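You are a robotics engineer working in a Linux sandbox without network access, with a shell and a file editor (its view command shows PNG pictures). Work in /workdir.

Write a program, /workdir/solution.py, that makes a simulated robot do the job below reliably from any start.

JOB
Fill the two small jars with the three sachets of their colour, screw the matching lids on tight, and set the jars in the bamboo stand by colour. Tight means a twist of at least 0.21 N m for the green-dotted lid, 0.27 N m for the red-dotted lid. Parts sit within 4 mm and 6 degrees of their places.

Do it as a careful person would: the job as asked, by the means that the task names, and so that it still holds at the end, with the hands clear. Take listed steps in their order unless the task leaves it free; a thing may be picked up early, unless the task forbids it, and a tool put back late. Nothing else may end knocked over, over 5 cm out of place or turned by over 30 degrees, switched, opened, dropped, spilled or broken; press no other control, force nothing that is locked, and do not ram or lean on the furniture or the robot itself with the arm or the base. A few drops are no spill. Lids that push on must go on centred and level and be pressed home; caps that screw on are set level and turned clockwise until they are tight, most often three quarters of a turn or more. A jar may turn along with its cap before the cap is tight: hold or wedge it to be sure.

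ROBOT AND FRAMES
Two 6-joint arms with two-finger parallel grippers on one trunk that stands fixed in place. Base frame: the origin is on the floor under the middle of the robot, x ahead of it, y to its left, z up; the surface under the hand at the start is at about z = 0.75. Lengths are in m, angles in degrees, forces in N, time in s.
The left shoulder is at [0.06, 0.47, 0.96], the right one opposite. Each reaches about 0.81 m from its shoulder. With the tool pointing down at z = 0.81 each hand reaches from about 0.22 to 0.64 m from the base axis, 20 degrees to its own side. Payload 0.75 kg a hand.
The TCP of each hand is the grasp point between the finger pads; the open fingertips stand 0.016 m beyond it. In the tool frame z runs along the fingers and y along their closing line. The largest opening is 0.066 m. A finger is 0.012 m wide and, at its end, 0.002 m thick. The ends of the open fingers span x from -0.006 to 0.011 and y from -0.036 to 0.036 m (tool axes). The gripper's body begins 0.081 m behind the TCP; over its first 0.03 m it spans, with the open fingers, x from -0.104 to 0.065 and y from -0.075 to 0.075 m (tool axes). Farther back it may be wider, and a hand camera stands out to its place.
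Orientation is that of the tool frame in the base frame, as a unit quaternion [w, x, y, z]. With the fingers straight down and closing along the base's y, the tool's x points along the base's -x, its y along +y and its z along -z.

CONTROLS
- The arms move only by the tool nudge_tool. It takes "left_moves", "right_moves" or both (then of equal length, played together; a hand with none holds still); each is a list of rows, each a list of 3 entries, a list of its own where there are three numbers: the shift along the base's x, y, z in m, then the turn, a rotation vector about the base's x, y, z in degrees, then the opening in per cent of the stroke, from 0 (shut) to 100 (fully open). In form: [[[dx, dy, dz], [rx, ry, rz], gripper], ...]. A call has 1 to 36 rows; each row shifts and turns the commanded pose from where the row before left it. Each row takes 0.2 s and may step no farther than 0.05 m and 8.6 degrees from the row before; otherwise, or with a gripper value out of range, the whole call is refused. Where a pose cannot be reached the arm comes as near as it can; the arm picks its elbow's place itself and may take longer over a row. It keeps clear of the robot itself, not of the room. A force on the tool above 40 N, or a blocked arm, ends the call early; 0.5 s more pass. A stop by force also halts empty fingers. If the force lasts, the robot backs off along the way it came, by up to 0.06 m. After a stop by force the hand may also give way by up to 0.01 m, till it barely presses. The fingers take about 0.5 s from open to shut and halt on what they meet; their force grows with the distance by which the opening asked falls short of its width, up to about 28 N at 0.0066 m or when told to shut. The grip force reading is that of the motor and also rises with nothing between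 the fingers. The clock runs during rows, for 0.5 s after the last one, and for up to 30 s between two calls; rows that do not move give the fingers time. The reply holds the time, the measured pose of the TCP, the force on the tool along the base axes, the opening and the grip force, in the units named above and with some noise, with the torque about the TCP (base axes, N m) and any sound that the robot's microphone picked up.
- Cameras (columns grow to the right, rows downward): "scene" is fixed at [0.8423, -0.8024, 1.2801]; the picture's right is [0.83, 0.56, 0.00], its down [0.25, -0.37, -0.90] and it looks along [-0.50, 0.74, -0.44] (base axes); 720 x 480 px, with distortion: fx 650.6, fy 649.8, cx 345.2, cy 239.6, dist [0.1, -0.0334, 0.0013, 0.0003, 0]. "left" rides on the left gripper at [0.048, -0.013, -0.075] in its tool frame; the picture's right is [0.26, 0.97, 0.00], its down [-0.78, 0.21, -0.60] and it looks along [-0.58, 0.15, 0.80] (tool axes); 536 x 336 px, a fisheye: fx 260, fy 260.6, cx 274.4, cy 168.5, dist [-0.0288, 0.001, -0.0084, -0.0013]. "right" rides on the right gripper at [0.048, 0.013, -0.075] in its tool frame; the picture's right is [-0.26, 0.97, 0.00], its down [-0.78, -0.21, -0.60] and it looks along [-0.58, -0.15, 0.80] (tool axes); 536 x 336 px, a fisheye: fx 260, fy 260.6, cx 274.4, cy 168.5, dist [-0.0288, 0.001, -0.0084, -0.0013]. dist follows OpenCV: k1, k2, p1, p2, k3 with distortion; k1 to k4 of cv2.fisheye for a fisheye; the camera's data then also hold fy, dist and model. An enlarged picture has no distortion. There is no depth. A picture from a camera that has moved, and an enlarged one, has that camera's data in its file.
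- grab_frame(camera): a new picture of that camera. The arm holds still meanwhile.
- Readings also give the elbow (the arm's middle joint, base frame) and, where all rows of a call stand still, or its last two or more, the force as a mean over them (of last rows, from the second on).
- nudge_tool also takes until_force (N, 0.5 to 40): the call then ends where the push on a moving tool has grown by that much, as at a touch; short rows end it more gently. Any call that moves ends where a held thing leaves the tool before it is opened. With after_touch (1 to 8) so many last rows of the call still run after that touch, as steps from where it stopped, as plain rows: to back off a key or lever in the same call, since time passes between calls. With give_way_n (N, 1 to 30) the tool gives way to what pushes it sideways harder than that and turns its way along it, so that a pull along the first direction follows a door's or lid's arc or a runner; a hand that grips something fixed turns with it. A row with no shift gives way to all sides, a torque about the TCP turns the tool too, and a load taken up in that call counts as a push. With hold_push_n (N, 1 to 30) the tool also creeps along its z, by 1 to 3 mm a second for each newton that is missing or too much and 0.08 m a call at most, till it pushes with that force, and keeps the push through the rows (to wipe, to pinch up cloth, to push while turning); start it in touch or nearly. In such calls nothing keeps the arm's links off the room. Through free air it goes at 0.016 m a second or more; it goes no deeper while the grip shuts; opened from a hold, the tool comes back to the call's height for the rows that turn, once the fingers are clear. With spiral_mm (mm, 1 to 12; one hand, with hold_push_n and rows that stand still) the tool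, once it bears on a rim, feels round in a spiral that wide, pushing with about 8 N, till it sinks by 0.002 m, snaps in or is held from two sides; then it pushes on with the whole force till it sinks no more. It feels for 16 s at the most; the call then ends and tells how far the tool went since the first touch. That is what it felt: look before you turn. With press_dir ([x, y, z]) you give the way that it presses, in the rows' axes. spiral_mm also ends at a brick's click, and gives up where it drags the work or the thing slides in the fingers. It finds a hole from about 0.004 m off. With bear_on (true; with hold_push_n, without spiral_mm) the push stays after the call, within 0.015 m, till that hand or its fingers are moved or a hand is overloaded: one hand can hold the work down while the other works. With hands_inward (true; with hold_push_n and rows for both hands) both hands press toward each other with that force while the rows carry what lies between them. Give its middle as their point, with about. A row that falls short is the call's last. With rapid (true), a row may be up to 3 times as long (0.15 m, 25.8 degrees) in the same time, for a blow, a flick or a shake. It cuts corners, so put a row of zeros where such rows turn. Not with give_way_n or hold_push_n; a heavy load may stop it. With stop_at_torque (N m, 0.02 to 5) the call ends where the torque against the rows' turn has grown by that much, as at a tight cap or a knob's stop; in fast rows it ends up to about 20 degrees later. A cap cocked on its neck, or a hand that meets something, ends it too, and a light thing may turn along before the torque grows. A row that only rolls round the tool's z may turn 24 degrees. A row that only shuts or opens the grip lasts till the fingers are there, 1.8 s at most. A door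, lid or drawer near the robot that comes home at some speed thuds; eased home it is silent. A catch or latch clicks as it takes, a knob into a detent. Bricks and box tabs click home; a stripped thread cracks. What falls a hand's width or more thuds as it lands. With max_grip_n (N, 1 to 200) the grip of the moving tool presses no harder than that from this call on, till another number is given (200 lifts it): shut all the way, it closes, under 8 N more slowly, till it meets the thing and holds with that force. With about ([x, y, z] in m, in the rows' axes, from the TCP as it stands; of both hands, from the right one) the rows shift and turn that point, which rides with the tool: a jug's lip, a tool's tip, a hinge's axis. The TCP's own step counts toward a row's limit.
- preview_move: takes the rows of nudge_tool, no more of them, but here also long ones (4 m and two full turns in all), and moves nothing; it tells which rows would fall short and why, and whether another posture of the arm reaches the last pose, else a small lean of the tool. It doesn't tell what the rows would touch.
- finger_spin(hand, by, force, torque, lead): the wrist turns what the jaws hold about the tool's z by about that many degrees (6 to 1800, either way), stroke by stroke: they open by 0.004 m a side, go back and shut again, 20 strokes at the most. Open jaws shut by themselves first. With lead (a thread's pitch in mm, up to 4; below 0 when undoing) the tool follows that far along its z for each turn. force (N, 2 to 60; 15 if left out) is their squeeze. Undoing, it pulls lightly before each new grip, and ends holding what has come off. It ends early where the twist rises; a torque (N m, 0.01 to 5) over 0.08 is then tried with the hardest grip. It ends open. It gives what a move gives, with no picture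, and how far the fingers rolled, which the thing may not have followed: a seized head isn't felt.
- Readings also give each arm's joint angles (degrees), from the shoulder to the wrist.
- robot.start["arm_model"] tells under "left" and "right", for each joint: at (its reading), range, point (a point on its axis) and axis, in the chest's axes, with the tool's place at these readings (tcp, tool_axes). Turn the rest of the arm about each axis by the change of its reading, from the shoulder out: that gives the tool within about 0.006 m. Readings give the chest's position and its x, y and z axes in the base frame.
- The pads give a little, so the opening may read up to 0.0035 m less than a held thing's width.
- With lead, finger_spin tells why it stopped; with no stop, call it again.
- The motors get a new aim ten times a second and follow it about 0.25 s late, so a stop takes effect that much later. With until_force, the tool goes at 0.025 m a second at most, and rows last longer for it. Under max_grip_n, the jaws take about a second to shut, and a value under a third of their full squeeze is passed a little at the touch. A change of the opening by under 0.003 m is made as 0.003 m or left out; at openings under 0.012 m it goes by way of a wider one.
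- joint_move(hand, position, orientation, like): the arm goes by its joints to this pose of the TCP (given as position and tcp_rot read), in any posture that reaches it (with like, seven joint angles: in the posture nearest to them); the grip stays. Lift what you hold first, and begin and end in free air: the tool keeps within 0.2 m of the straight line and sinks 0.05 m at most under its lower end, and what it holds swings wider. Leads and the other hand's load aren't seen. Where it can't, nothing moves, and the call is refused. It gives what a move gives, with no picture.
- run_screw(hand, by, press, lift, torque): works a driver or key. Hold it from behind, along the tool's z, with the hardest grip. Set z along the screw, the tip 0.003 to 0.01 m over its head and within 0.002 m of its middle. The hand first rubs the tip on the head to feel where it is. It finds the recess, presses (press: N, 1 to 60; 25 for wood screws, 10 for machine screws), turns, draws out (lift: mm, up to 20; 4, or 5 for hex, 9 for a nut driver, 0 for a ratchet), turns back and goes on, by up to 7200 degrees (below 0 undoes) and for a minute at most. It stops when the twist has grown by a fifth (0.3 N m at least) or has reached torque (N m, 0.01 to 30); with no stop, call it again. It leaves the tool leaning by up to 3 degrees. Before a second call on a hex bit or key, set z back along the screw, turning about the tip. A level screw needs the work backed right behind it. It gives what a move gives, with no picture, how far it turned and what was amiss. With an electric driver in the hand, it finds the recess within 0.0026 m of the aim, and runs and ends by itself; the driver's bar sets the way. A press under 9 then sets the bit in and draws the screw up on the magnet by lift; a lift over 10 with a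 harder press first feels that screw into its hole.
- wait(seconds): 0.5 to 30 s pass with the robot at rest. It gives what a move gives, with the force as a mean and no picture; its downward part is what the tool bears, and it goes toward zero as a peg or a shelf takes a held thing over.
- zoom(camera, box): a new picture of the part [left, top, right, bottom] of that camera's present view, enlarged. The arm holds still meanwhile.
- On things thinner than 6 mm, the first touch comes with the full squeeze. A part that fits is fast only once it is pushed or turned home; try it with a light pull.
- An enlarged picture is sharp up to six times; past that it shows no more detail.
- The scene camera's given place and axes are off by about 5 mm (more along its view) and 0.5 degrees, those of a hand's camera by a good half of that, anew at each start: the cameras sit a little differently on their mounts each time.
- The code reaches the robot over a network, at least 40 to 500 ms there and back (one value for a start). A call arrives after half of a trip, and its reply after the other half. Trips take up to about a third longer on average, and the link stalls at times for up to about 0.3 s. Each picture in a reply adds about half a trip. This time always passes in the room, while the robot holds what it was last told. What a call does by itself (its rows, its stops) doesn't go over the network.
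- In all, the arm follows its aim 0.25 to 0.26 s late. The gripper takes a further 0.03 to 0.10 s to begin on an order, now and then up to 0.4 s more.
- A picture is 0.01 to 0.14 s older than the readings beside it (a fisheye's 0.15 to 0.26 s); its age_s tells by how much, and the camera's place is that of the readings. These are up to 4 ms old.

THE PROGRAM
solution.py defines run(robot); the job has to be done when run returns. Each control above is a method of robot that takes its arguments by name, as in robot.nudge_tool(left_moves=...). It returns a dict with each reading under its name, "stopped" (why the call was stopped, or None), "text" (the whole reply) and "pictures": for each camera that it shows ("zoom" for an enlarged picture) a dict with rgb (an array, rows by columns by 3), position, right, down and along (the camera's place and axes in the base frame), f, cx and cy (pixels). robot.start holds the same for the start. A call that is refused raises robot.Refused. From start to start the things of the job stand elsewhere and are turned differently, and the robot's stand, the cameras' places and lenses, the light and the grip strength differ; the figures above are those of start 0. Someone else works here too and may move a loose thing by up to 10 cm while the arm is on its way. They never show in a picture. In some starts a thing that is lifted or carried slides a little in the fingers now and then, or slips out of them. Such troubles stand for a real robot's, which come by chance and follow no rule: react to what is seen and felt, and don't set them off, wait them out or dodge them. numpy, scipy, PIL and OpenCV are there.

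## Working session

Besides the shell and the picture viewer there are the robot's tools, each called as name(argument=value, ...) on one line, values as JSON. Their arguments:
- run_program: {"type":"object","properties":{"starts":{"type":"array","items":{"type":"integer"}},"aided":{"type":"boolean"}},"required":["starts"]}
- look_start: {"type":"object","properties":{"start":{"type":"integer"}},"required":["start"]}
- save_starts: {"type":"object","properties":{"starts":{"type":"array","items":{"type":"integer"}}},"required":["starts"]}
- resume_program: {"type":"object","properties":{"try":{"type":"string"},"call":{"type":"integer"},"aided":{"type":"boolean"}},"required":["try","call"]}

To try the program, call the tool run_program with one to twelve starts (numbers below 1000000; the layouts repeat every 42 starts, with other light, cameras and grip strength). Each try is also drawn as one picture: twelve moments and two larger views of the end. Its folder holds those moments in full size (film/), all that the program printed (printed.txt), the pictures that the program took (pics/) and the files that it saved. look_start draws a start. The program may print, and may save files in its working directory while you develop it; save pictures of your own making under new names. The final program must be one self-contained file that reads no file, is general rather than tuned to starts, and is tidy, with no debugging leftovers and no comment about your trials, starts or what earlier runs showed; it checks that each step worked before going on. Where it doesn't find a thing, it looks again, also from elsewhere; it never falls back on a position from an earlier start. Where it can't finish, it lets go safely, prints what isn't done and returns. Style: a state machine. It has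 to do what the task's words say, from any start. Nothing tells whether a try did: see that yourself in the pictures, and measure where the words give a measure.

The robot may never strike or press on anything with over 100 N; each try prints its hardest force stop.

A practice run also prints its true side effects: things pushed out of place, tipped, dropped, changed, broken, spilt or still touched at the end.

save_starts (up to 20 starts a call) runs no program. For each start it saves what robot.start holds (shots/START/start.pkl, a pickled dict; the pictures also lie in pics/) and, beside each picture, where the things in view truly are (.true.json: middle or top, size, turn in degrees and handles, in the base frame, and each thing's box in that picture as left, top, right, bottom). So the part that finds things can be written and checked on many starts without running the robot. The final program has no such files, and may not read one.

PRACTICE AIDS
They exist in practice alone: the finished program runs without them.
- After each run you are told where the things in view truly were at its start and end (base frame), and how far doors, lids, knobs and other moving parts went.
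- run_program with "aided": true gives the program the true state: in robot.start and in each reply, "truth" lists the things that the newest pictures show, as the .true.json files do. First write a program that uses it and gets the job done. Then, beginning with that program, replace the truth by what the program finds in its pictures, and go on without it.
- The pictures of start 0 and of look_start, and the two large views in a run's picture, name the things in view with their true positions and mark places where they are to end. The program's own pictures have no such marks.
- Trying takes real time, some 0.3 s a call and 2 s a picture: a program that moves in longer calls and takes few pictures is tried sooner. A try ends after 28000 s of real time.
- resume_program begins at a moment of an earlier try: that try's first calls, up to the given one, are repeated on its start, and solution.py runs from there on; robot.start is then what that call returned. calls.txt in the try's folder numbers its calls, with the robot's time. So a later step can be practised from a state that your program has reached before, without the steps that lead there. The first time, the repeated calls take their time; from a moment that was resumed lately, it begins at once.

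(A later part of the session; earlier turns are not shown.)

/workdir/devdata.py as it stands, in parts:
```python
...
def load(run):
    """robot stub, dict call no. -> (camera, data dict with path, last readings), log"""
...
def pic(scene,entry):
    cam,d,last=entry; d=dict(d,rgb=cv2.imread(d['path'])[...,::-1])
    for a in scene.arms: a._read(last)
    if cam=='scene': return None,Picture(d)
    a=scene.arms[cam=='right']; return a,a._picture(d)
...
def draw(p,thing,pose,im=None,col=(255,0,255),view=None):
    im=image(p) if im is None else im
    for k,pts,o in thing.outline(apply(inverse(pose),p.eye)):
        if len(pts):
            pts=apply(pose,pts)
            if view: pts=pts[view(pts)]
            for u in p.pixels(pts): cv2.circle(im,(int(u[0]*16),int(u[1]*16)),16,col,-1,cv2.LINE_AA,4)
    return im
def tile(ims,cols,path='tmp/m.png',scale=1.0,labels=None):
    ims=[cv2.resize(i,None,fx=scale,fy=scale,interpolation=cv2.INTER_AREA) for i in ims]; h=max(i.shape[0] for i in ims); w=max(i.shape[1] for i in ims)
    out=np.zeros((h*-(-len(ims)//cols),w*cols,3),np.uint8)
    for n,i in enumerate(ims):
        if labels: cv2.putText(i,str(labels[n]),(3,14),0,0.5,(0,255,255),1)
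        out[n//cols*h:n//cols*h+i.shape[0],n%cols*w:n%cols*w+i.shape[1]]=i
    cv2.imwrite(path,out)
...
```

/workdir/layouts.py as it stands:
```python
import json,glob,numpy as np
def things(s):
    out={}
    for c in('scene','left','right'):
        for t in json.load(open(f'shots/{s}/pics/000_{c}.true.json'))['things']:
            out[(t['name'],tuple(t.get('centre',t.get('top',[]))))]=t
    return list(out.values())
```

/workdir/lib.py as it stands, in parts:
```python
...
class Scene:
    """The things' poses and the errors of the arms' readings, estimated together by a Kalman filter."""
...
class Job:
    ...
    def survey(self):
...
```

```bash
cd /workdir; cat fake.py; cat allfake.sh
```

```text
"""Kinematic dry run of the job against the true layouts: logic, planning time and clearances."""
import lib, sys, time, pickle
from lib import *
from layouts import things
np.set_printoptions(suppress=True,linewidth=220,precision=1)
lib.PEEK=lambda job: None
def pz(p): return '%s y%.0f' % (np.round(p[:3, 3] * 1000 - [0, 0, 750]), heading(p[:3, 0]) / DEG)
class Rb:
    class Refused(Exception): pass
def world(s):
    T=things(s); d={t['name']:t for t in T}; b=d.get('kitchen scale tare button')
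    btn=np.array(b['centre'][:2]) if b else np.array(d['kitchen scale']['centre'][:2])-[0.083,0.06]
    clutter={'box':(Body(block((0.215,0.28,0.37))),on_table(btn+[0.084,0.372],-2*DEG)),'scale':(Body(block((0.22,0.17,0.02))),on_table(btn+[0.083,0.06],3*DEG)),
             'bowl':(Body(cylinder(0.075,0.068)),on_table(btn+[0.073,-0.37]))}
    return T,d,btn,clutter
def dry(s,verbose=False,swap=False,hook=None):
    T,d,btn,clutter=world(s); r=Rb(); r.start=pickle.load(open(f'shots/{s}/start.pkl','rb')); job=Job(r); sc=job.scene
    jars=[t for t in T if t['name']=='small jar']; jars.sort(key=lambda t:t['centre'][1],reverse=swap)
    true={sc.stand:d['bamboo jar stand'],sc.rack:d['sachet rack'],sc.lids['green']:d['green-dotted lid'],sc.lids['red']:d['red-dotted lid'],sc.jars['green']:jars[0],sc.jars['red']:jars[1]}
    worst={}; state=['']; rows=[0]; twisted=[0]; trace=[]
    for arm in sc.arms:
        arm.reading=dict(arm.reading)
        def follow(path,touching=False,arm=arm):
            rows[0]+=len(path)+6
            for q in path:
                so=arm.solids(q); so+=[(t.body,so[0][1]@t.held) for t in sc.held_by(arm)]
                for n,c in clutter.items():
                    g=min(gap(x,c) for x in so)
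                    if g<worst.get(n,(1,))[0]: worst[n]=(g,state[0],arm.side)+((pz(so[0][1]),np.round(q/DEG),pz(arm.pose),pz(arm.tool_at(path[-1]))) if verbose else ())
                if not path: continue
                m=min((q-arm.LOW).min(),(arm.HIGH-q).min())
                if m<0: print('   LIMIT',state[0],arm.side,q/DEG); break
            if path: arm.joints=path[-1]
        def send(poses,arm=arm,**k):
            q=arm.solve(poses[-1],arm.joints); dq=q[5]-arm.joints[5]; arm.joints=np.r_[arm.joints[:5],q[5]]; twisted[0]+=max(dq,0); rows[0]+=3
            arm.reading['right_wrist_torque']=[0,0,0.09+max(0,twisted[0]/DEG-350)*0.02]
        def set_grip(w,force=200,arm=arm):
            arm.reading[arm.side+'_opening']=w if w else 0.006 if force<10 else 0.058; rows[0]+=5
        arm.follow,arm.send,arm.set_grip=follow,send,set_grip; arm.look=lambda arm=arm: None
    def sight(arm,th,reach=0):
        sh=sc.shown(arm,th)[1] if th not in sc.sachets else 1
        if sh<0.25 and verbose: print('      not shown',arm.side,th.name,round(sh,2))
        return sh>=0.25
    sc.sight=sight; sc.sight_fingertips=lambda arm: True
    def search(arm,ths):
        for lookout in list(job.plan.lookouts(arm))[:2]:
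            if all(t.found for t in ths) and arm is job.left: return
            job.scout.travel(arm,lookout)
            for t in ths: sc.put_down(t,on_table(true[t]['centre'],true[t]['yaw']*DEG))
    job.scout.search=search
    def colours(arm):
        for i,x in enumerate(sc.sachets): x.colour='green' if i in(0,3,4) else 'red'
    job.scout.read_colours=colours
    def table(scene,views):
        t=TM.__new__(TM); cells=grid(*t.LINES,[TABLE+MM]); bare=(cells[:,0]>btn[0]+EDGE[0])&(cells[:,1]>btn[1]+EDGE[1])
        for body,pose in list(clutter.values())+[(x.body,x.pose) for x in sc.loose[:0]]: bare&=body.distance(apply(inverse(pose),cells))>0.01
        sh=[len(l) for l in t.LINES]; m=lambda x:t._depths(x.astype(np.uint8).reshape(sh)); ins=lambda n:clutter[n][0].distance(apply(inverse(clutter[n][1]),cells+Z*0.01))<0.002
        t.room,t.low,t.tall=m(bare),m(ins('bowl')|ins('box')),m(ins('box')); return t
    lib.TableMap=table
    st=job.survey; slow=0; t0=time.process_time()
    for n in range(70):
        state[0]=st.__name__; t=time.process_time()
        if st.__name__=='set_lid': twisted[0]=0
        if hook: hook(job,st)
        try: nx=st()
        except Trouble as e: print(s,'TROUBLE',st.__name__,e); break
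        dt=time.process_time()-t; slow=max(slow,dt)
        if st.__name__ in('take_jar','put_jar','steady_jar','stand_jar'): trace.append(st.__name__[:3]+job.jar.colour[0].upper())
        if verbose: print(st.__name__,job.jar and job.jar.name,'%.1fs'%dt,job.jar and pz(job.jar.pose),'L',np.round(job.left.joints/DEG),'R',np.round(job.right.joints/DEG))
        st=nx
        if st is None or st.__name__=='inspect': break
    print(s,'done' if not job.unplaced() else 'FAIL',' '.join(trace),'cpu %.0f slowest %.1f sim %.0f'%(time.process_time()-t0,slow,rows[0]*0.2),{k:(round(v[0]*1000),)+v[1:] for k,v in worst.items() if v[0]<0.012},flush=True)
    return job
EDGE=(-0.305,-0.495); TM=TableMap
if __name__=='__main__':
    for s in sys.argv[2:]: dry(int(s),'v' in sys.argv[1],'s' in sys.argv[1])
export OMP_NUM_THREADS=1; python3 fake.py $1 $(seq 0 2 38) > tmp/f0.txt 2>&1 & python3 fake.py $1 $(seq 1 2 39) > tmp/f1.txt 2>&1; wait
cat tmp/f0.txt tmp/f1.txt | sort -n | sed 's/tak. put. //; s/tak. put. //; s/tak. put. sta/S/g; s/tak\(.\) put./mv\1/g' | cut -c1-170
```

```bash
cd /workdir && grep -v settle runs/018_start2/out.txt | sed 's/  */ /g' | cut -c1-150 | sed -n 28,150p; grep -n "^[a-z_]*: " runs/018_start2/out.txt
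```

```text
 #42 sight r green-dotted lid OK cov 1.00 odd 0.6 saw [-0.1 0.3 0.3] now [ 349.7 -271.5 -0.1] y-1 t0.0 ERR [ 4.7 -6.5 -0.1] tilt 0/0.0
 #43 sight r red-dotted lid OK cov 1.00 odd 1.2 saw [-0.1 0.2 -0.1] now [ 340.2 -356.5 -0.2] y-1 t0.0 ERR [ 3.2 -6.5 -0.2] tilt 0/0.0
 #44 sight r green jar OK cov 0.80 odd 3.6 saw [ 3.2 -0. -1.7] now [ 503.3 -371.3 -0.1] y4 t0.1 ERR [ 2.2 -9.3 -0.1] tilt 0/0.1
 #45 sight r red jar OK cov 0.81 odd 1.9 saw [0.5 0.4 1.1] now [ 498.3 -274.7 0.2] y0 t0.2 ERR [ 3.1 -8.8 0.2] tilt 0/0.2
 #49 tips left True 1.00 [-0.2 0.8 -3.4]
 #50 sight l rack OK cov 0.97 odd 1.7 saw [ 2.1 1. -6.5] now [390.7 151.1 -0. ] y-84 t0.0 ERR [ 1.7 4.1 -0. ] tilt 0/0.0
 #53 sight l stand OK cov 0.97 odd 1.3 saw [-0.2 9. -0.9] now [ 476.9 -130.8 0.3] y147 t0.2 ERR [ 5. -5.8 0.3] tilt 0/0.2
 #54 sight l rack OK cov 0.99 odd 2.2 saw [-5.5 -4.7 0.5] now [387. 144.4 0. ] y-84 t0.0 ERR [-2. -2.6 0. ] tilt 0/0.0
 #57 sight l stand OK cov 1.00 odd 3.8 saw [-1.3 2.5 -0.4] now [ 473.1 -126.3 0.3] y147 t0.2 ERR [ 1.1 -1.2 0.3] tilt 0/0.2
 #58 sight l rack OK cov 1.00 odd 3.2 saw [ 1.5 0.9 -1.9] now [389.1 145.4 -0.1] y-85 t0.0 ERR [ 0.1 -1.6 -0.1] tilt 0/0.0
 #61 sight l stand OK cov 0.97 odd 4.8 saw [0.9 3.9 2.6] now [ 472.5 -125.7 0.5] y147 t0.2 ERR [ 0.6 -0.7 0.5] tilt 0/0.2
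 #62 sight l rack OK cov 0.97 odd 1.9 saw [-0.5 -0.1 0.9] now [387.6 145.3 -0.3] y-84 t0.0 ERR [-1.4 -1.7 -0.3] tilt 0/0.0
 #65 sight l rack OK cov 0.97 odd 3.3 saw [1.1 1.7 0. ] now [387.8 145.6 -0.3] y-84 t0.0 ERR [-1.2 -1.5 -0.3] tilt 0/0.0
 #68 sight l rack OK cov 0.88 odd 1.9 saw [-0.3 -1.6 0.2] now [388.2 145.2 -0.3] y-85 t0.0 ERR [-0.8 -1.8 -0.3] tilt 0/0.0
#68 choose_step t 70 open 66.0 66.0
#68 take_jar green jar t 70 open 66.0 66.0
 #73 sight r green jar OK cov 0.65 odd 3.2 saw [0.2 0.6 1.8] now [ 502. -363.2 0. ] y4 t0.1 ERR [ 0.8 -1.2 0. ] tilt 0/0.1
 #78 touch r [-0.5 0.3 -0.4] [-0.1 0. 0.3] F [-3.3, 1.0, -1.9]
 #79 sight r green jar OK cov 0.61 odd 1.3 saw [-0.1 -0.7 0.5] now [ 500.9 -363.1 25.1] y27 t0.5 ERR [ 0.5 -0.9 0.1] tilt 0/0.5
#79 choose_step green jar t 96 open 66.0 57.3
#79 present_jar green jar t 96 open 66.0 57.3
#80 pick_sachet green jar t 105 open 66.0 57.3
 #83 sight l rack OK cov 1.00 odd 1.7 saw [-0.8 -0.1 -1.7] now [388.2 145.1 -0.3] y-84 t0.0 ERR [-0.8 -1.9 -0.3] tilt 0/0.0
 #89 touch l [-0.1 -0. -0.7] [ 0. 0. -0.1] F [4.2, -1.5, -2.9]
#89 insert_sachet green jar t 126 open 6.2 57.3
 #91 sight r green jar OK cov 0.62 odd 1.1 saw [-0.1 0.7 0.3] now [313. -61. 34.2] y72 t24.1 ERR [ 0.6 -3. 0.3] tilt 24/24.1
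 #92 sight l green jar OK cov 0.79 odd 2.6 saw [ 0.7 1. -0.5] now [313.1 -60.2 34.3] y72 t23.7 ERR [-0.7 -2.5 0.6] tilt 24/23.7
 #98 PEEK jar ERR [-0.5 -2.5 0.2] tilt 24/23.6 sachet ERR [ 1.1 -3.6 -0.2] tilt 67/23.7
 #99 touch l [-0. -0. 0.1] [ 0. -0. 0.2] F [-0.8, 1.3, -2.6]
 #100 touch l [ 0.4 -0.6 0.7] [-0. 0.3 -0. ] F [3.0, -3.6, 1.1]
 #101 touch l [-0.3 -0.7 -0.5] [0. 0.2 0. ] F [2.4, -3.0, -0.7]
 #102 touch l [-0.4 -0.6 0.6] [-0.1 0.2 -0.1] F [-4.4, 5.2, -2.8]
 #104 touch l [ 1. -1. -0.8] [ 0.1 -0. 0.1] F [6.7, -8.7, 1.4]
 #105 PEEK jar ERR [-0.6 -2.7 0.4] tilt 24/23.6 sachet 
#105 pick_sachet green jar t 156 open 20.1 57.3
 #108 sight l rack OK cov 0.99 odd 2.1 saw [-0.8 -0.5 -1.2] now [387.6 145.3 -0.3] y-84 t0.0 ERR [-0.4 -1.7 -0.3] tilt 0/0.0
 #113 touch l [-0.3 -0.3 -0.4] [ 0.1 0. -0. ] F [6.4, -3.2, -0.2]
#113 insert_sachet green jar t 175 open 6.2 57.3
 #115 sight r green jar OK cov 0.62 odd 0.6 saw [-0.4 -0.9 0.1] now [313.3 -60.5 35.7] y72 t23.9 ERR [-0.4 -2.6 -0. ] tilt 24/23.9
 #116 sight l green jar OK cov 0.78 odd 2.6 saw [ 0.6 1.1 -1. ] now [313.5 -60. 35.7] y72 t23.5 ERR [-0.4 -2.4 0.1] tilt 24/23.5
 #124 PEEK jar ERR [-0.4 -2. 0.6] tilt 24/23.5 sachet ERR [ 0.3 -2.8 -0.6] tilt 67/23.7
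 #125 touch l [-0.8 -1. -0.7] [-0. 0.1 0. ] F [5.8, -7.3, 1.7]
 #126 touch l [-0.2 0.3 1.2] [ 0.1 -0.2 -0.2] F [-0.7, 3.2, 0.2]
 #127 touch l [-0.5 0.6 0.3] [ 0.1 0.1 -0.2] F [-7.3, 7.4, -4.9]
 #128 touch l [-0.3 0.6 0.8] [ 0. -0.3 0. ] F [3.6, -5.0, 0.8]
 #129 touch l [-1.1 0. -0.8] [ 0.1 -0. -0.3] F [-1.0, 1.8, -0.7]
 #131 touch l [ 1.5 0.3 -1.8] [-0. -0.1 -0.3] F [2.0, -4.3, -0.9]
 #132 PEEK jar ERR [-0.4 -2. 0.8] tilt 24/23.5 sachet 
#132 pick_sachet green jar t 210 open 20.1 57.3
 #135 sight l rack OK cov 1.00 odd 1.6 saw [-0.4 -0.4 -0.7] now [387.4 145.3 -0.2] y-84 t0.0 ERR [-0.6 -1.7 -0.2] tilt 0/0.0
 #139 touch l [-0.5 1.2 -1.1] [ 0.2 0.1 -0. ] F [-4.2, 3.1, -3.4]
#139 insert_sachet green jar t 227 open 5.9 57.3
 #141 sight r green jar OK cov 0.58 odd 0.5 saw [-0.7 -0.3 0.2] now [313.3 -59.9 36.4] y72 t23.8 ERR [-0.4 -2.1 -0.3] tilt 23/23.8
 #142 sight l green jar OK cov 0.69 odd 2.2 saw [ 0.6 1.1 -0.1] now [313.5 -59.3 36.6] y72 t23.5 ERR [-0.5 -1.8 0. ] tilt 23/23.5
 #148 PEEK jar ERR [-0.5 -1.8 0. ] tilt 23/23.5 sachet ERR [ 0.9 -3.1 0.1] tilt 67/23.3
 #149 touch l [ 0.6 -0.2 -1.8] [ 0.2 -0.2 -0.2] F [-1.2, 3.1, -1.7]
 #150 touch l [ 1.3 -1.5 -0.3] [-0.1 -0.1 -0.2] F [1.5, -3.0, -0.5]
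 #151 touch l [-0.9 -0.4 -1.9] [ 0.3 0.1 -0.2] F [-4.1, 4.0, -3.8]
 #152 touch l [ 0.7 -0.6 -0.7] [0.2 0.3 0.1] F [-0.5, 1.3, -1.1]
 #154 touch l [ 1.8 -0.1 -1.3] [-0.1 -0.2 -0.4] F [5.9, -8.4, 1.4]
 #155 PEEK jar ERR [-0.5 -1.7 0. ] tilt 23/23.5 sachet 
#155 put_jar green jar t 255 open 20.1 57.3
 #157 sight r green jar OK cov 0.58 odd 0.4 saw [-0.5 0.1 0. ] now [313.4 -59.4 36.5] y72 t23.6 ERR [-0.5 -1.8 -0.1] tilt 23/23.6
 #160 sight r green jar OK cov 0.50 odd 0.4 saw [-0.5 -0.3 -0.3] now [ 494.8 -407.1 23.3] y15 t0.2 ERR [ 1.6 -0.9 0.3] tilt 1/0.2
 #164 touch r [ 1.8 -0.1 4.1] [ 0.2 -0.7 -0.2] F [1.7, -0.5, -4.1]
 #166 touch r [-0.2 -0.8 0.7] [-0.1 -0.3 -0.1] F [-1.3, 0.9, -4.1]
 #167 sight r green jar OK cov 0.64 odd 1.4 saw [-1.6 -0.1 0.7] now [ 496.6 -404.6 0.1] y16 t0.0 ERR [ 1.6 -0.6 0.1] tilt 0/0.0
#167 choose_step green jar t 285 open 20.1 66.0
#167 take_jar red jar t 285 open 20.1 66.0
 #170 sight r red jar NO cov 0.42 odd -1.0 saw [7.6 0.5 1.7] now [ 494.7 -266.1 0.2] y0 t0.2 ERR [-0.5 -0.2 0.2] tilt 0/0.2
take_jar: the red jar isn't where it was
#170 recover red jar t 293 open 20.1 66.0
#170 choose_step red jar t 293 open 20.1 66.0
#170 take_jar red jar t 293 open 20.1 66.0
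 #173 sight r red jar OK cov 0.74 odd 3.2 saw [ 1.5 -0.8 0.5] now [ 494.9 -265.9 0.3] y-1 t0.2 ERR [-0.3 0. 0.3] tilt 0/0.2
 #177 touch r [-0.1 0.2 -0.6] [-0.1 -0.1 0. ] F [0.7, 0.3, -3.7]
 #178 sight r red jar OK cov 0.67 odd 0.5 saw [-0.3 -0.3 0.2] now [ 494.6 -266. 24.9] y18 t0.4 ERR [-0. 0.2 -0.1] tilt 0/0.4
#178 choose_step red jar t 305 open 20.1 56.7
#178 present_jar red jar t 305 open 20.1 56.7
#179 pick_sachet red jar t 310 open 20.1 56.7
 #182 sight l rack OK cov 1.00 odd 1.5 saw [-0.3 -0.4 -1.2] now [386.9 145.7 -0.2] y-84 t0.0 ERR [-1.1 -1.3 -0.2] tilt 0/0.0
 #188 touch l [0.9 0.1 0.5] [ 0.1 -0.2 -0.2] F [1.5, 0.1, -1.4]
#188 insert_sachet red jar t 330 open 6.2 56.7
 #190 sight r red jar OK cov 0.64 odd 0.3 saw [-0.2 0.3 0.2] now [309.4 -61.2 35.6] y72 t23.8 ERR [-0.9 -1.7 -0.2] tilt 24/23.8
 #191 sight l red jar OK cov 0.80 odd 6.0 saw [-2.2 1.6 0.9] now [309.9 -61.1 36. ] y71 t23.9 ERR [-0. -1.9 0.3] tilt 24/23.9
 #199 PEEK jar ERR [-0. -1.8 -0.4] tilt 23/23.8 sachet ERR [ 0.3 -2.3 -0.8] tilt 67/23.6
 #200 touch l [-0.1 -1.2 2.5] [-0.2 -0.1 -0.2] F [4.6, -6.0, 1.5]
 #201 touch l [0.7 0.6 0.6] [ 0.1 -0.2 0.2] F [0.8, -1.6, 0.8]
 #202 touch l [-0. 0.4 1.2] [-0.2 -0.2 -0.1] F [0.7, -2.4, -0.2]
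 #203 touch l [0.5 0. 2. ] [-0.1 -0.3 0.2] F [3.9, -4.1, -0.3]
 #205 touch l [ 0.3 -0.7 1.6] [-0.2 -0.5 -0.4] F [5.7, -8.0, 0.7]
 #206 PEEK jar ERR [-0. -1.7 -0.2] tilt 23/23.8 sachet 
#206 pick_sachet red jar t 364 open 20.1 56.7
 #209 sight l rack OK cov 1.00 odd 1.6 saw [ 0.4 -0.2 -0.5] now [387.1 145.5 -0.2] y-84 t0.0 ERR [-0.9 -1.6 -0.2] tilt 0/0.0
 #216 touch l [-0.2 0.1 0.1] [-0.2 -0.1 -0.1] F [-2.6, 2.0, -1.5]
#216 insert_sachet red jar t 387 open 5.9 56.7
 #218 sight r red jar OK cov 0.70 odd 0.5 saw [-0.1 0.1 0.3] now [310. -60.6 36.7] y71 t23.5 ERR [-0.2 -1.6 0.1] tilt 23/23.5
 #219 sight l red jar OK cov 0.78 odd 5.4 saw [-2.5 1.6 0.5] now [310. -60.5 36.8] y71 t23.6 ERR [ 0.2 -1.7 0.2] tilt 23/23.6
 #229 PEEK jar ERR [ 0.2 -1.7 0.3] tilt 23/23.6 sachet ERR [ 0.6 -2.7 0.1] tilt 67/23.6
 #230 touch l [-0.2 -0.9 1.4] [-0.1 0.1 0.2] F [6.7, -7.1, 2.4]
 #231 touch l [-1.1 0.6 0.8] [-0.1 0.4 0.3] F [-0.1, 0.7, -1.5]
 #232 touch l [-0.2 -1.5 0.2] [-0.1 0.3 -0. ] F [4.0, -6.5, 2.1]
 #233 touch l [-1.3 -0.6 0.5] [-0.2 0.2 0.1] F [1.3, -3.7, 0.1]
 #234 touch l [-1.2 1. -0.6] [0.1 0.5 0.1] F [-1.6, 3.1, -1.8]
 #236 touch l [ 0.9 1.6 -0.1] [ 0. 0.2 -0. ] F [0.4, 0.3, -1.3]
 #237 PEEK jar ERR [ 0.2 -1.7 0.3] tilt 23/23.6 sachet 
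#237 pick_sachet red jar t 423 open 20.1 56.7
 #240 sight l rack OK cov 1.00 odd 1.6 saw [ 0.4 -0.1 -0.7] now [387.3 145.3 -0.2] y-84 t0.0 ERR [-0.7 -1.8 -0.2] tilt 0/0.0
 #248 touch l [ 0.2 0.3 -0.6] [ 0.1 0.2 -0.1] F [3.0, -2.1, -0.8]
#248 insert_sachet red jar t 447 open 5.9 56.7
 #250 sight r red jar OK cov 0.57 odd 0.7 saw [-0.1 0.2 0.4] now [310.4 -60.5 36.7] y71 t23.4 ERR [ 0.3 -1.7 0.2] tilt 23/23.4
 #251 sight l red jar OK cov 0.78 odd 4.9 saw [-2.6 1.3 0.4] now [310.3 -60.7 36.7] y71 t23.6 ERR [ 0.5 -1.9 0.1] tilt 23/23.6
 #259 PEEK jar ERR [ 0.5 -1.9 0.1] tilt 23/23.6 sachet ERR [ 0.5 -2.7 -0.3] tilt 67/23.5
 #260 touch l [ 0.6 -1.2 1. ] [ 0.1 -0.3 -0.3] F [2.5, -3.1, 0.6]
 #261 touch l [ 2. -1.7 1.5] [-0.1 -0.4 -0.1] F [5.2, -6.8, 2.1]
 #262 touch l [ 0.4 -1.6 0.8] [-0.1 -0.1 0.1] F [5.4, -6.8, 1.7]
 #263 touch l [ 0.1 -0.4 1. ] [-0.1 -0.1 -0.1] F [0.0, 0.2, -1.8]
 #265 touch l [-0.9 -0.9 0.8] [-0. -0.1 -0.4] F [-4.4, 5.2, -3.3]
 #266 PEEK jar ERR [ 0.5 -2. -0. ] tilt 23/23.6 sachet 
#266 put_jar red jar t 479 open 20.1 56.7
 #268 sight r red jar OK cov 0.56 odd 0.5 saw [-0.2 0.3 0.4] now [310.6 -60.6 36.5] y71 t23.4 ERR [ 0.6 -2. 0. ] tilt 23/23.4
 #270 sight r red jar OK cov 0.56 odd 0.4 saw [-0.3 0.4 0.3] now [285.1 -89. 23.2] y80 t0.3 ERR [ 2. -2.3 0.2] tilt 0/0.3
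 #272 touch r [0.8 1.6 4. ] [ 0.8 -0.1 0.3] F [-0.3, 0.2, -1.7]
110:take_jar: the red jar isn't where it was
```

```bash
cd /workdir && cat mont.py devdata.py replay.py; ls runs/018_start2/pics | head -5; ls runs/018_start2/pics | wc -l; cat runs/018_start2/calls.txt | sed -n 168,175p
```

```text
import sys
from devdata import *
run=sys.argv[1]; a,b=int(sys.argv[2]),int(sys.argv[3]); cams=sys.argv[4].split(','); cols=int(sys.argv[5]) if len(sys.argv)>5 else 4; sc=float(sys.argv[6]) if len(sys.argv)>6 else 0.7
r,pics,log=load('runs/'+run)
ids=[i for i in pics if a<=i<=b and pics[i][0] in cams]
tile([cv2.imread(pics[i][1]['path']) for i in ids],cols,scale=sc,labels=[f'{i} {pics[i][0]}' for i in ids]); print(ids)
from lib import *
import pickle,glob,json
np.set_printoptions(suppress=True,linewidth=220,precision=1)
class Rb: pass
def load(run):
    """robot stub, dict call no. -> (camera, data dict with path, last readings), log"""
    r=Rb(); r.start=pickle.load(open(run+'/start.pkl','rb')); log=pickle.load(open(run+'/log.pkl','rb'))
    files=sorted(glob.glob(run+'/pics/*.png'),key=lambda f:int(f.split('/')[-1].split('_')[0]))[3:]; pics={}; fi=0; last=r.start
    for i,(n,k,rep) in enumerate(log):
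        if 'left_position' in rep: last=rep
        for c,p in (rep.get('pictures') or {}).items():
            pics[i+1]=(k.get('camera'),dict(p,path=files[fi],kind=n),last); fi+=1
    return r,pics,log
def pic(scene,entry):
    cam,d,last=entry; d=dict(d,rgb=cv2.imread(d['path'])[...,::-1])
    for a in scene.arms: a._read(last)
    if cam=='scene': return None,Picture(d)
    a=scene.arms[cam=='right']; return a,a._picture(d)
def image(p): return np.ascontiguousarray(p.rgb[...,::-1].astype(np.uint8))
def draw(p,thing,pose,im=None,col=(255,0,255),view=None):
    im=image(p) if im is None else im
    for k,pts,o in thing.outline(apply(inverse(pose),p.eye)):
        if len(pts):
            pts=apply(pose,pts)
            if view: pts=pts[view(pts)]
            for u in p.pixels(pts): cv2.circle(im,(int(u[0]*16),int(u[1]*16)),16,col,-1,cv2.LINE_AA,4)
    return im
def tile(ims,cols,path='tmp/m.png',scale=1.0,labels=None):
    ims=[cv2.resize(i,None,fx=scale,fy=scale,interpolation=cv2.INTER_AREA) for i in ims]; h=max(i.shape[0] for i in ims); w=max(i.shape[1] for i in ims)
    out=np.zeros((h*-(-len(ims)//cols),w*cols,3),np.uint8)
    for n,i in enumerate(ims):
        if labels: cv2.putText(i,str(labels[n]),(3,14),0,0.5,(0,255,255),1)
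        out[n//cols*h:n//cols*h+i.shape[0],n%cols*w:n%cols*w+i.shape[1]]=i
    cv2.imwrite(path,out)
def pz(p): return '%s y%.1f t%.1f' % (p[:3, 3] * 1000 - [0, 0, 750], heading(p[:3, 0]) / DEG, tilt(p) / DEG)
from devdata import *
from layouts import things
def truth(s):
    T=things(s%42); o={}
    for t in T:
        for k,n in(('stand','stand'),('rack','rack'),('green-dotted','green-dotted lid'),('red-dotted','red-dotted lid')):
            if k in t['name']: o[n]=on_table(t['centre'],t['yaw']*DEG)
    o['jars']=[on_table(t['centre']) for t in T if t['name']=='small jar']; return o
def replay(run,verbose=False,ims=None,only=None):
    r,pics,log=load(run); sc=Scene(r); seen={e[0]:e for e in pickle.load(open(run+'/survey.pkl','rb'))['seen']}; odd=[]
    for i in sorted(pics):
        if pics[i][1]['kind']!='zoom': continue
        a,p=pic(sc,pics[i])
        if i not in seen:
            s=Sighting(p,sc.fingertips[a],a.pose,lambda x:p.contains(p.pixels(x)),(30,10,4)); sc.absorb(a,sc.fingertips[a],s); continue
        _,side,name,before,saw,cam,ok=seen[i]; th=[t for t in sc.loose if t.name==name][0]
        guess=p.pose@inverse(cam)@saw
        if not th.found:
            if not ok: continue
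            sc.put_down(th,guess)
        s=Sighting(p,th,p.match(th,guess if ok else th.pose,0.006 if ok else 0.02)[1],sc.view(a,p,th)); good=s.cover>th.least_cover and sc.absorb(a,th,s)
        odd.append((name,getattr(s,'oddness',-1),s.cover))
        if verbose: print(i,side,name,'%.2f %.1f'%(s.cover,getattr(s,'oddness',-1)),good,pz(th.pose),'raw',pz(s.pose))
        if ims is not None and name==only: ims.append((i,draw(p,th,th.pose,view=sc.view(a,p,th))))
    return sc,odd
def errors(sc,s):
    T=truth(s); out=''
    for th in sc.loose:
        if th.found:
            t=T.get(th.name); t=min(T['jars'],key=lambda j:apart(j,th.pose)) if t is None else t
            out+=' %s%s'%(th.name[:1]+th.name[-3],(th.pose[:2,3]-t[:2,3])*1000)+('' if th.is_round else '%.1f'%(wrap(heading(th.pose[:3,0])-heading(t[:3,0]),np.pi)/DEG))
    return out
if __name__=='__main__':
    import sys
    for run in sys.argv[1:]:
        sc,odd=replay(run); print(run[-8:],errors(sc,int(run.split('start')[1])))
        print('     ',{n:np.round([o for m,o,c in odd if m==n],1).tolist() for n in('stand','rack')})
000_left.json
000_left.png
000_right.json
000_right.png
000_scene.json
276
168 287.3 s nudge_tool
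169 293.3 s nudge_tool
170 293.5 s zoom
171 295.1 s nudge_tool
172 296.7 s nudge_tool
173 297.0 s zoom
174 298.8 s nudge_tool
175 301.3 s nudge_tool
```

```bash
cd /workdir && cat > an40.py <<'E'
import sys
from devdata import *
run='runs/'+sys.argv[1]; r,pics,log=load(run); sc=Scene(r)
seen={e[0]:e for e in pickle.load(open(run+'/survey.pkl','rb'))['seen']}
ims=[];ids=[int(x) for x in sys.argv[2:]]
for i in ids:
    a,p=pic(sc,pics[i]); _,side,name,before,saw,cam,ok=seen[i]; p.pose=cam; th=[t for t in sc.things if t.name==name][0]
    im=draw(p,th,before,col=(255,255,0)); ims.append(draw(p,th,saw,im))
tile(ims,min(len(ims),3),labels=ids)
E
python3 an40.py 018_start2 170 173 160 141 142 73
```

```text
(no output)
```

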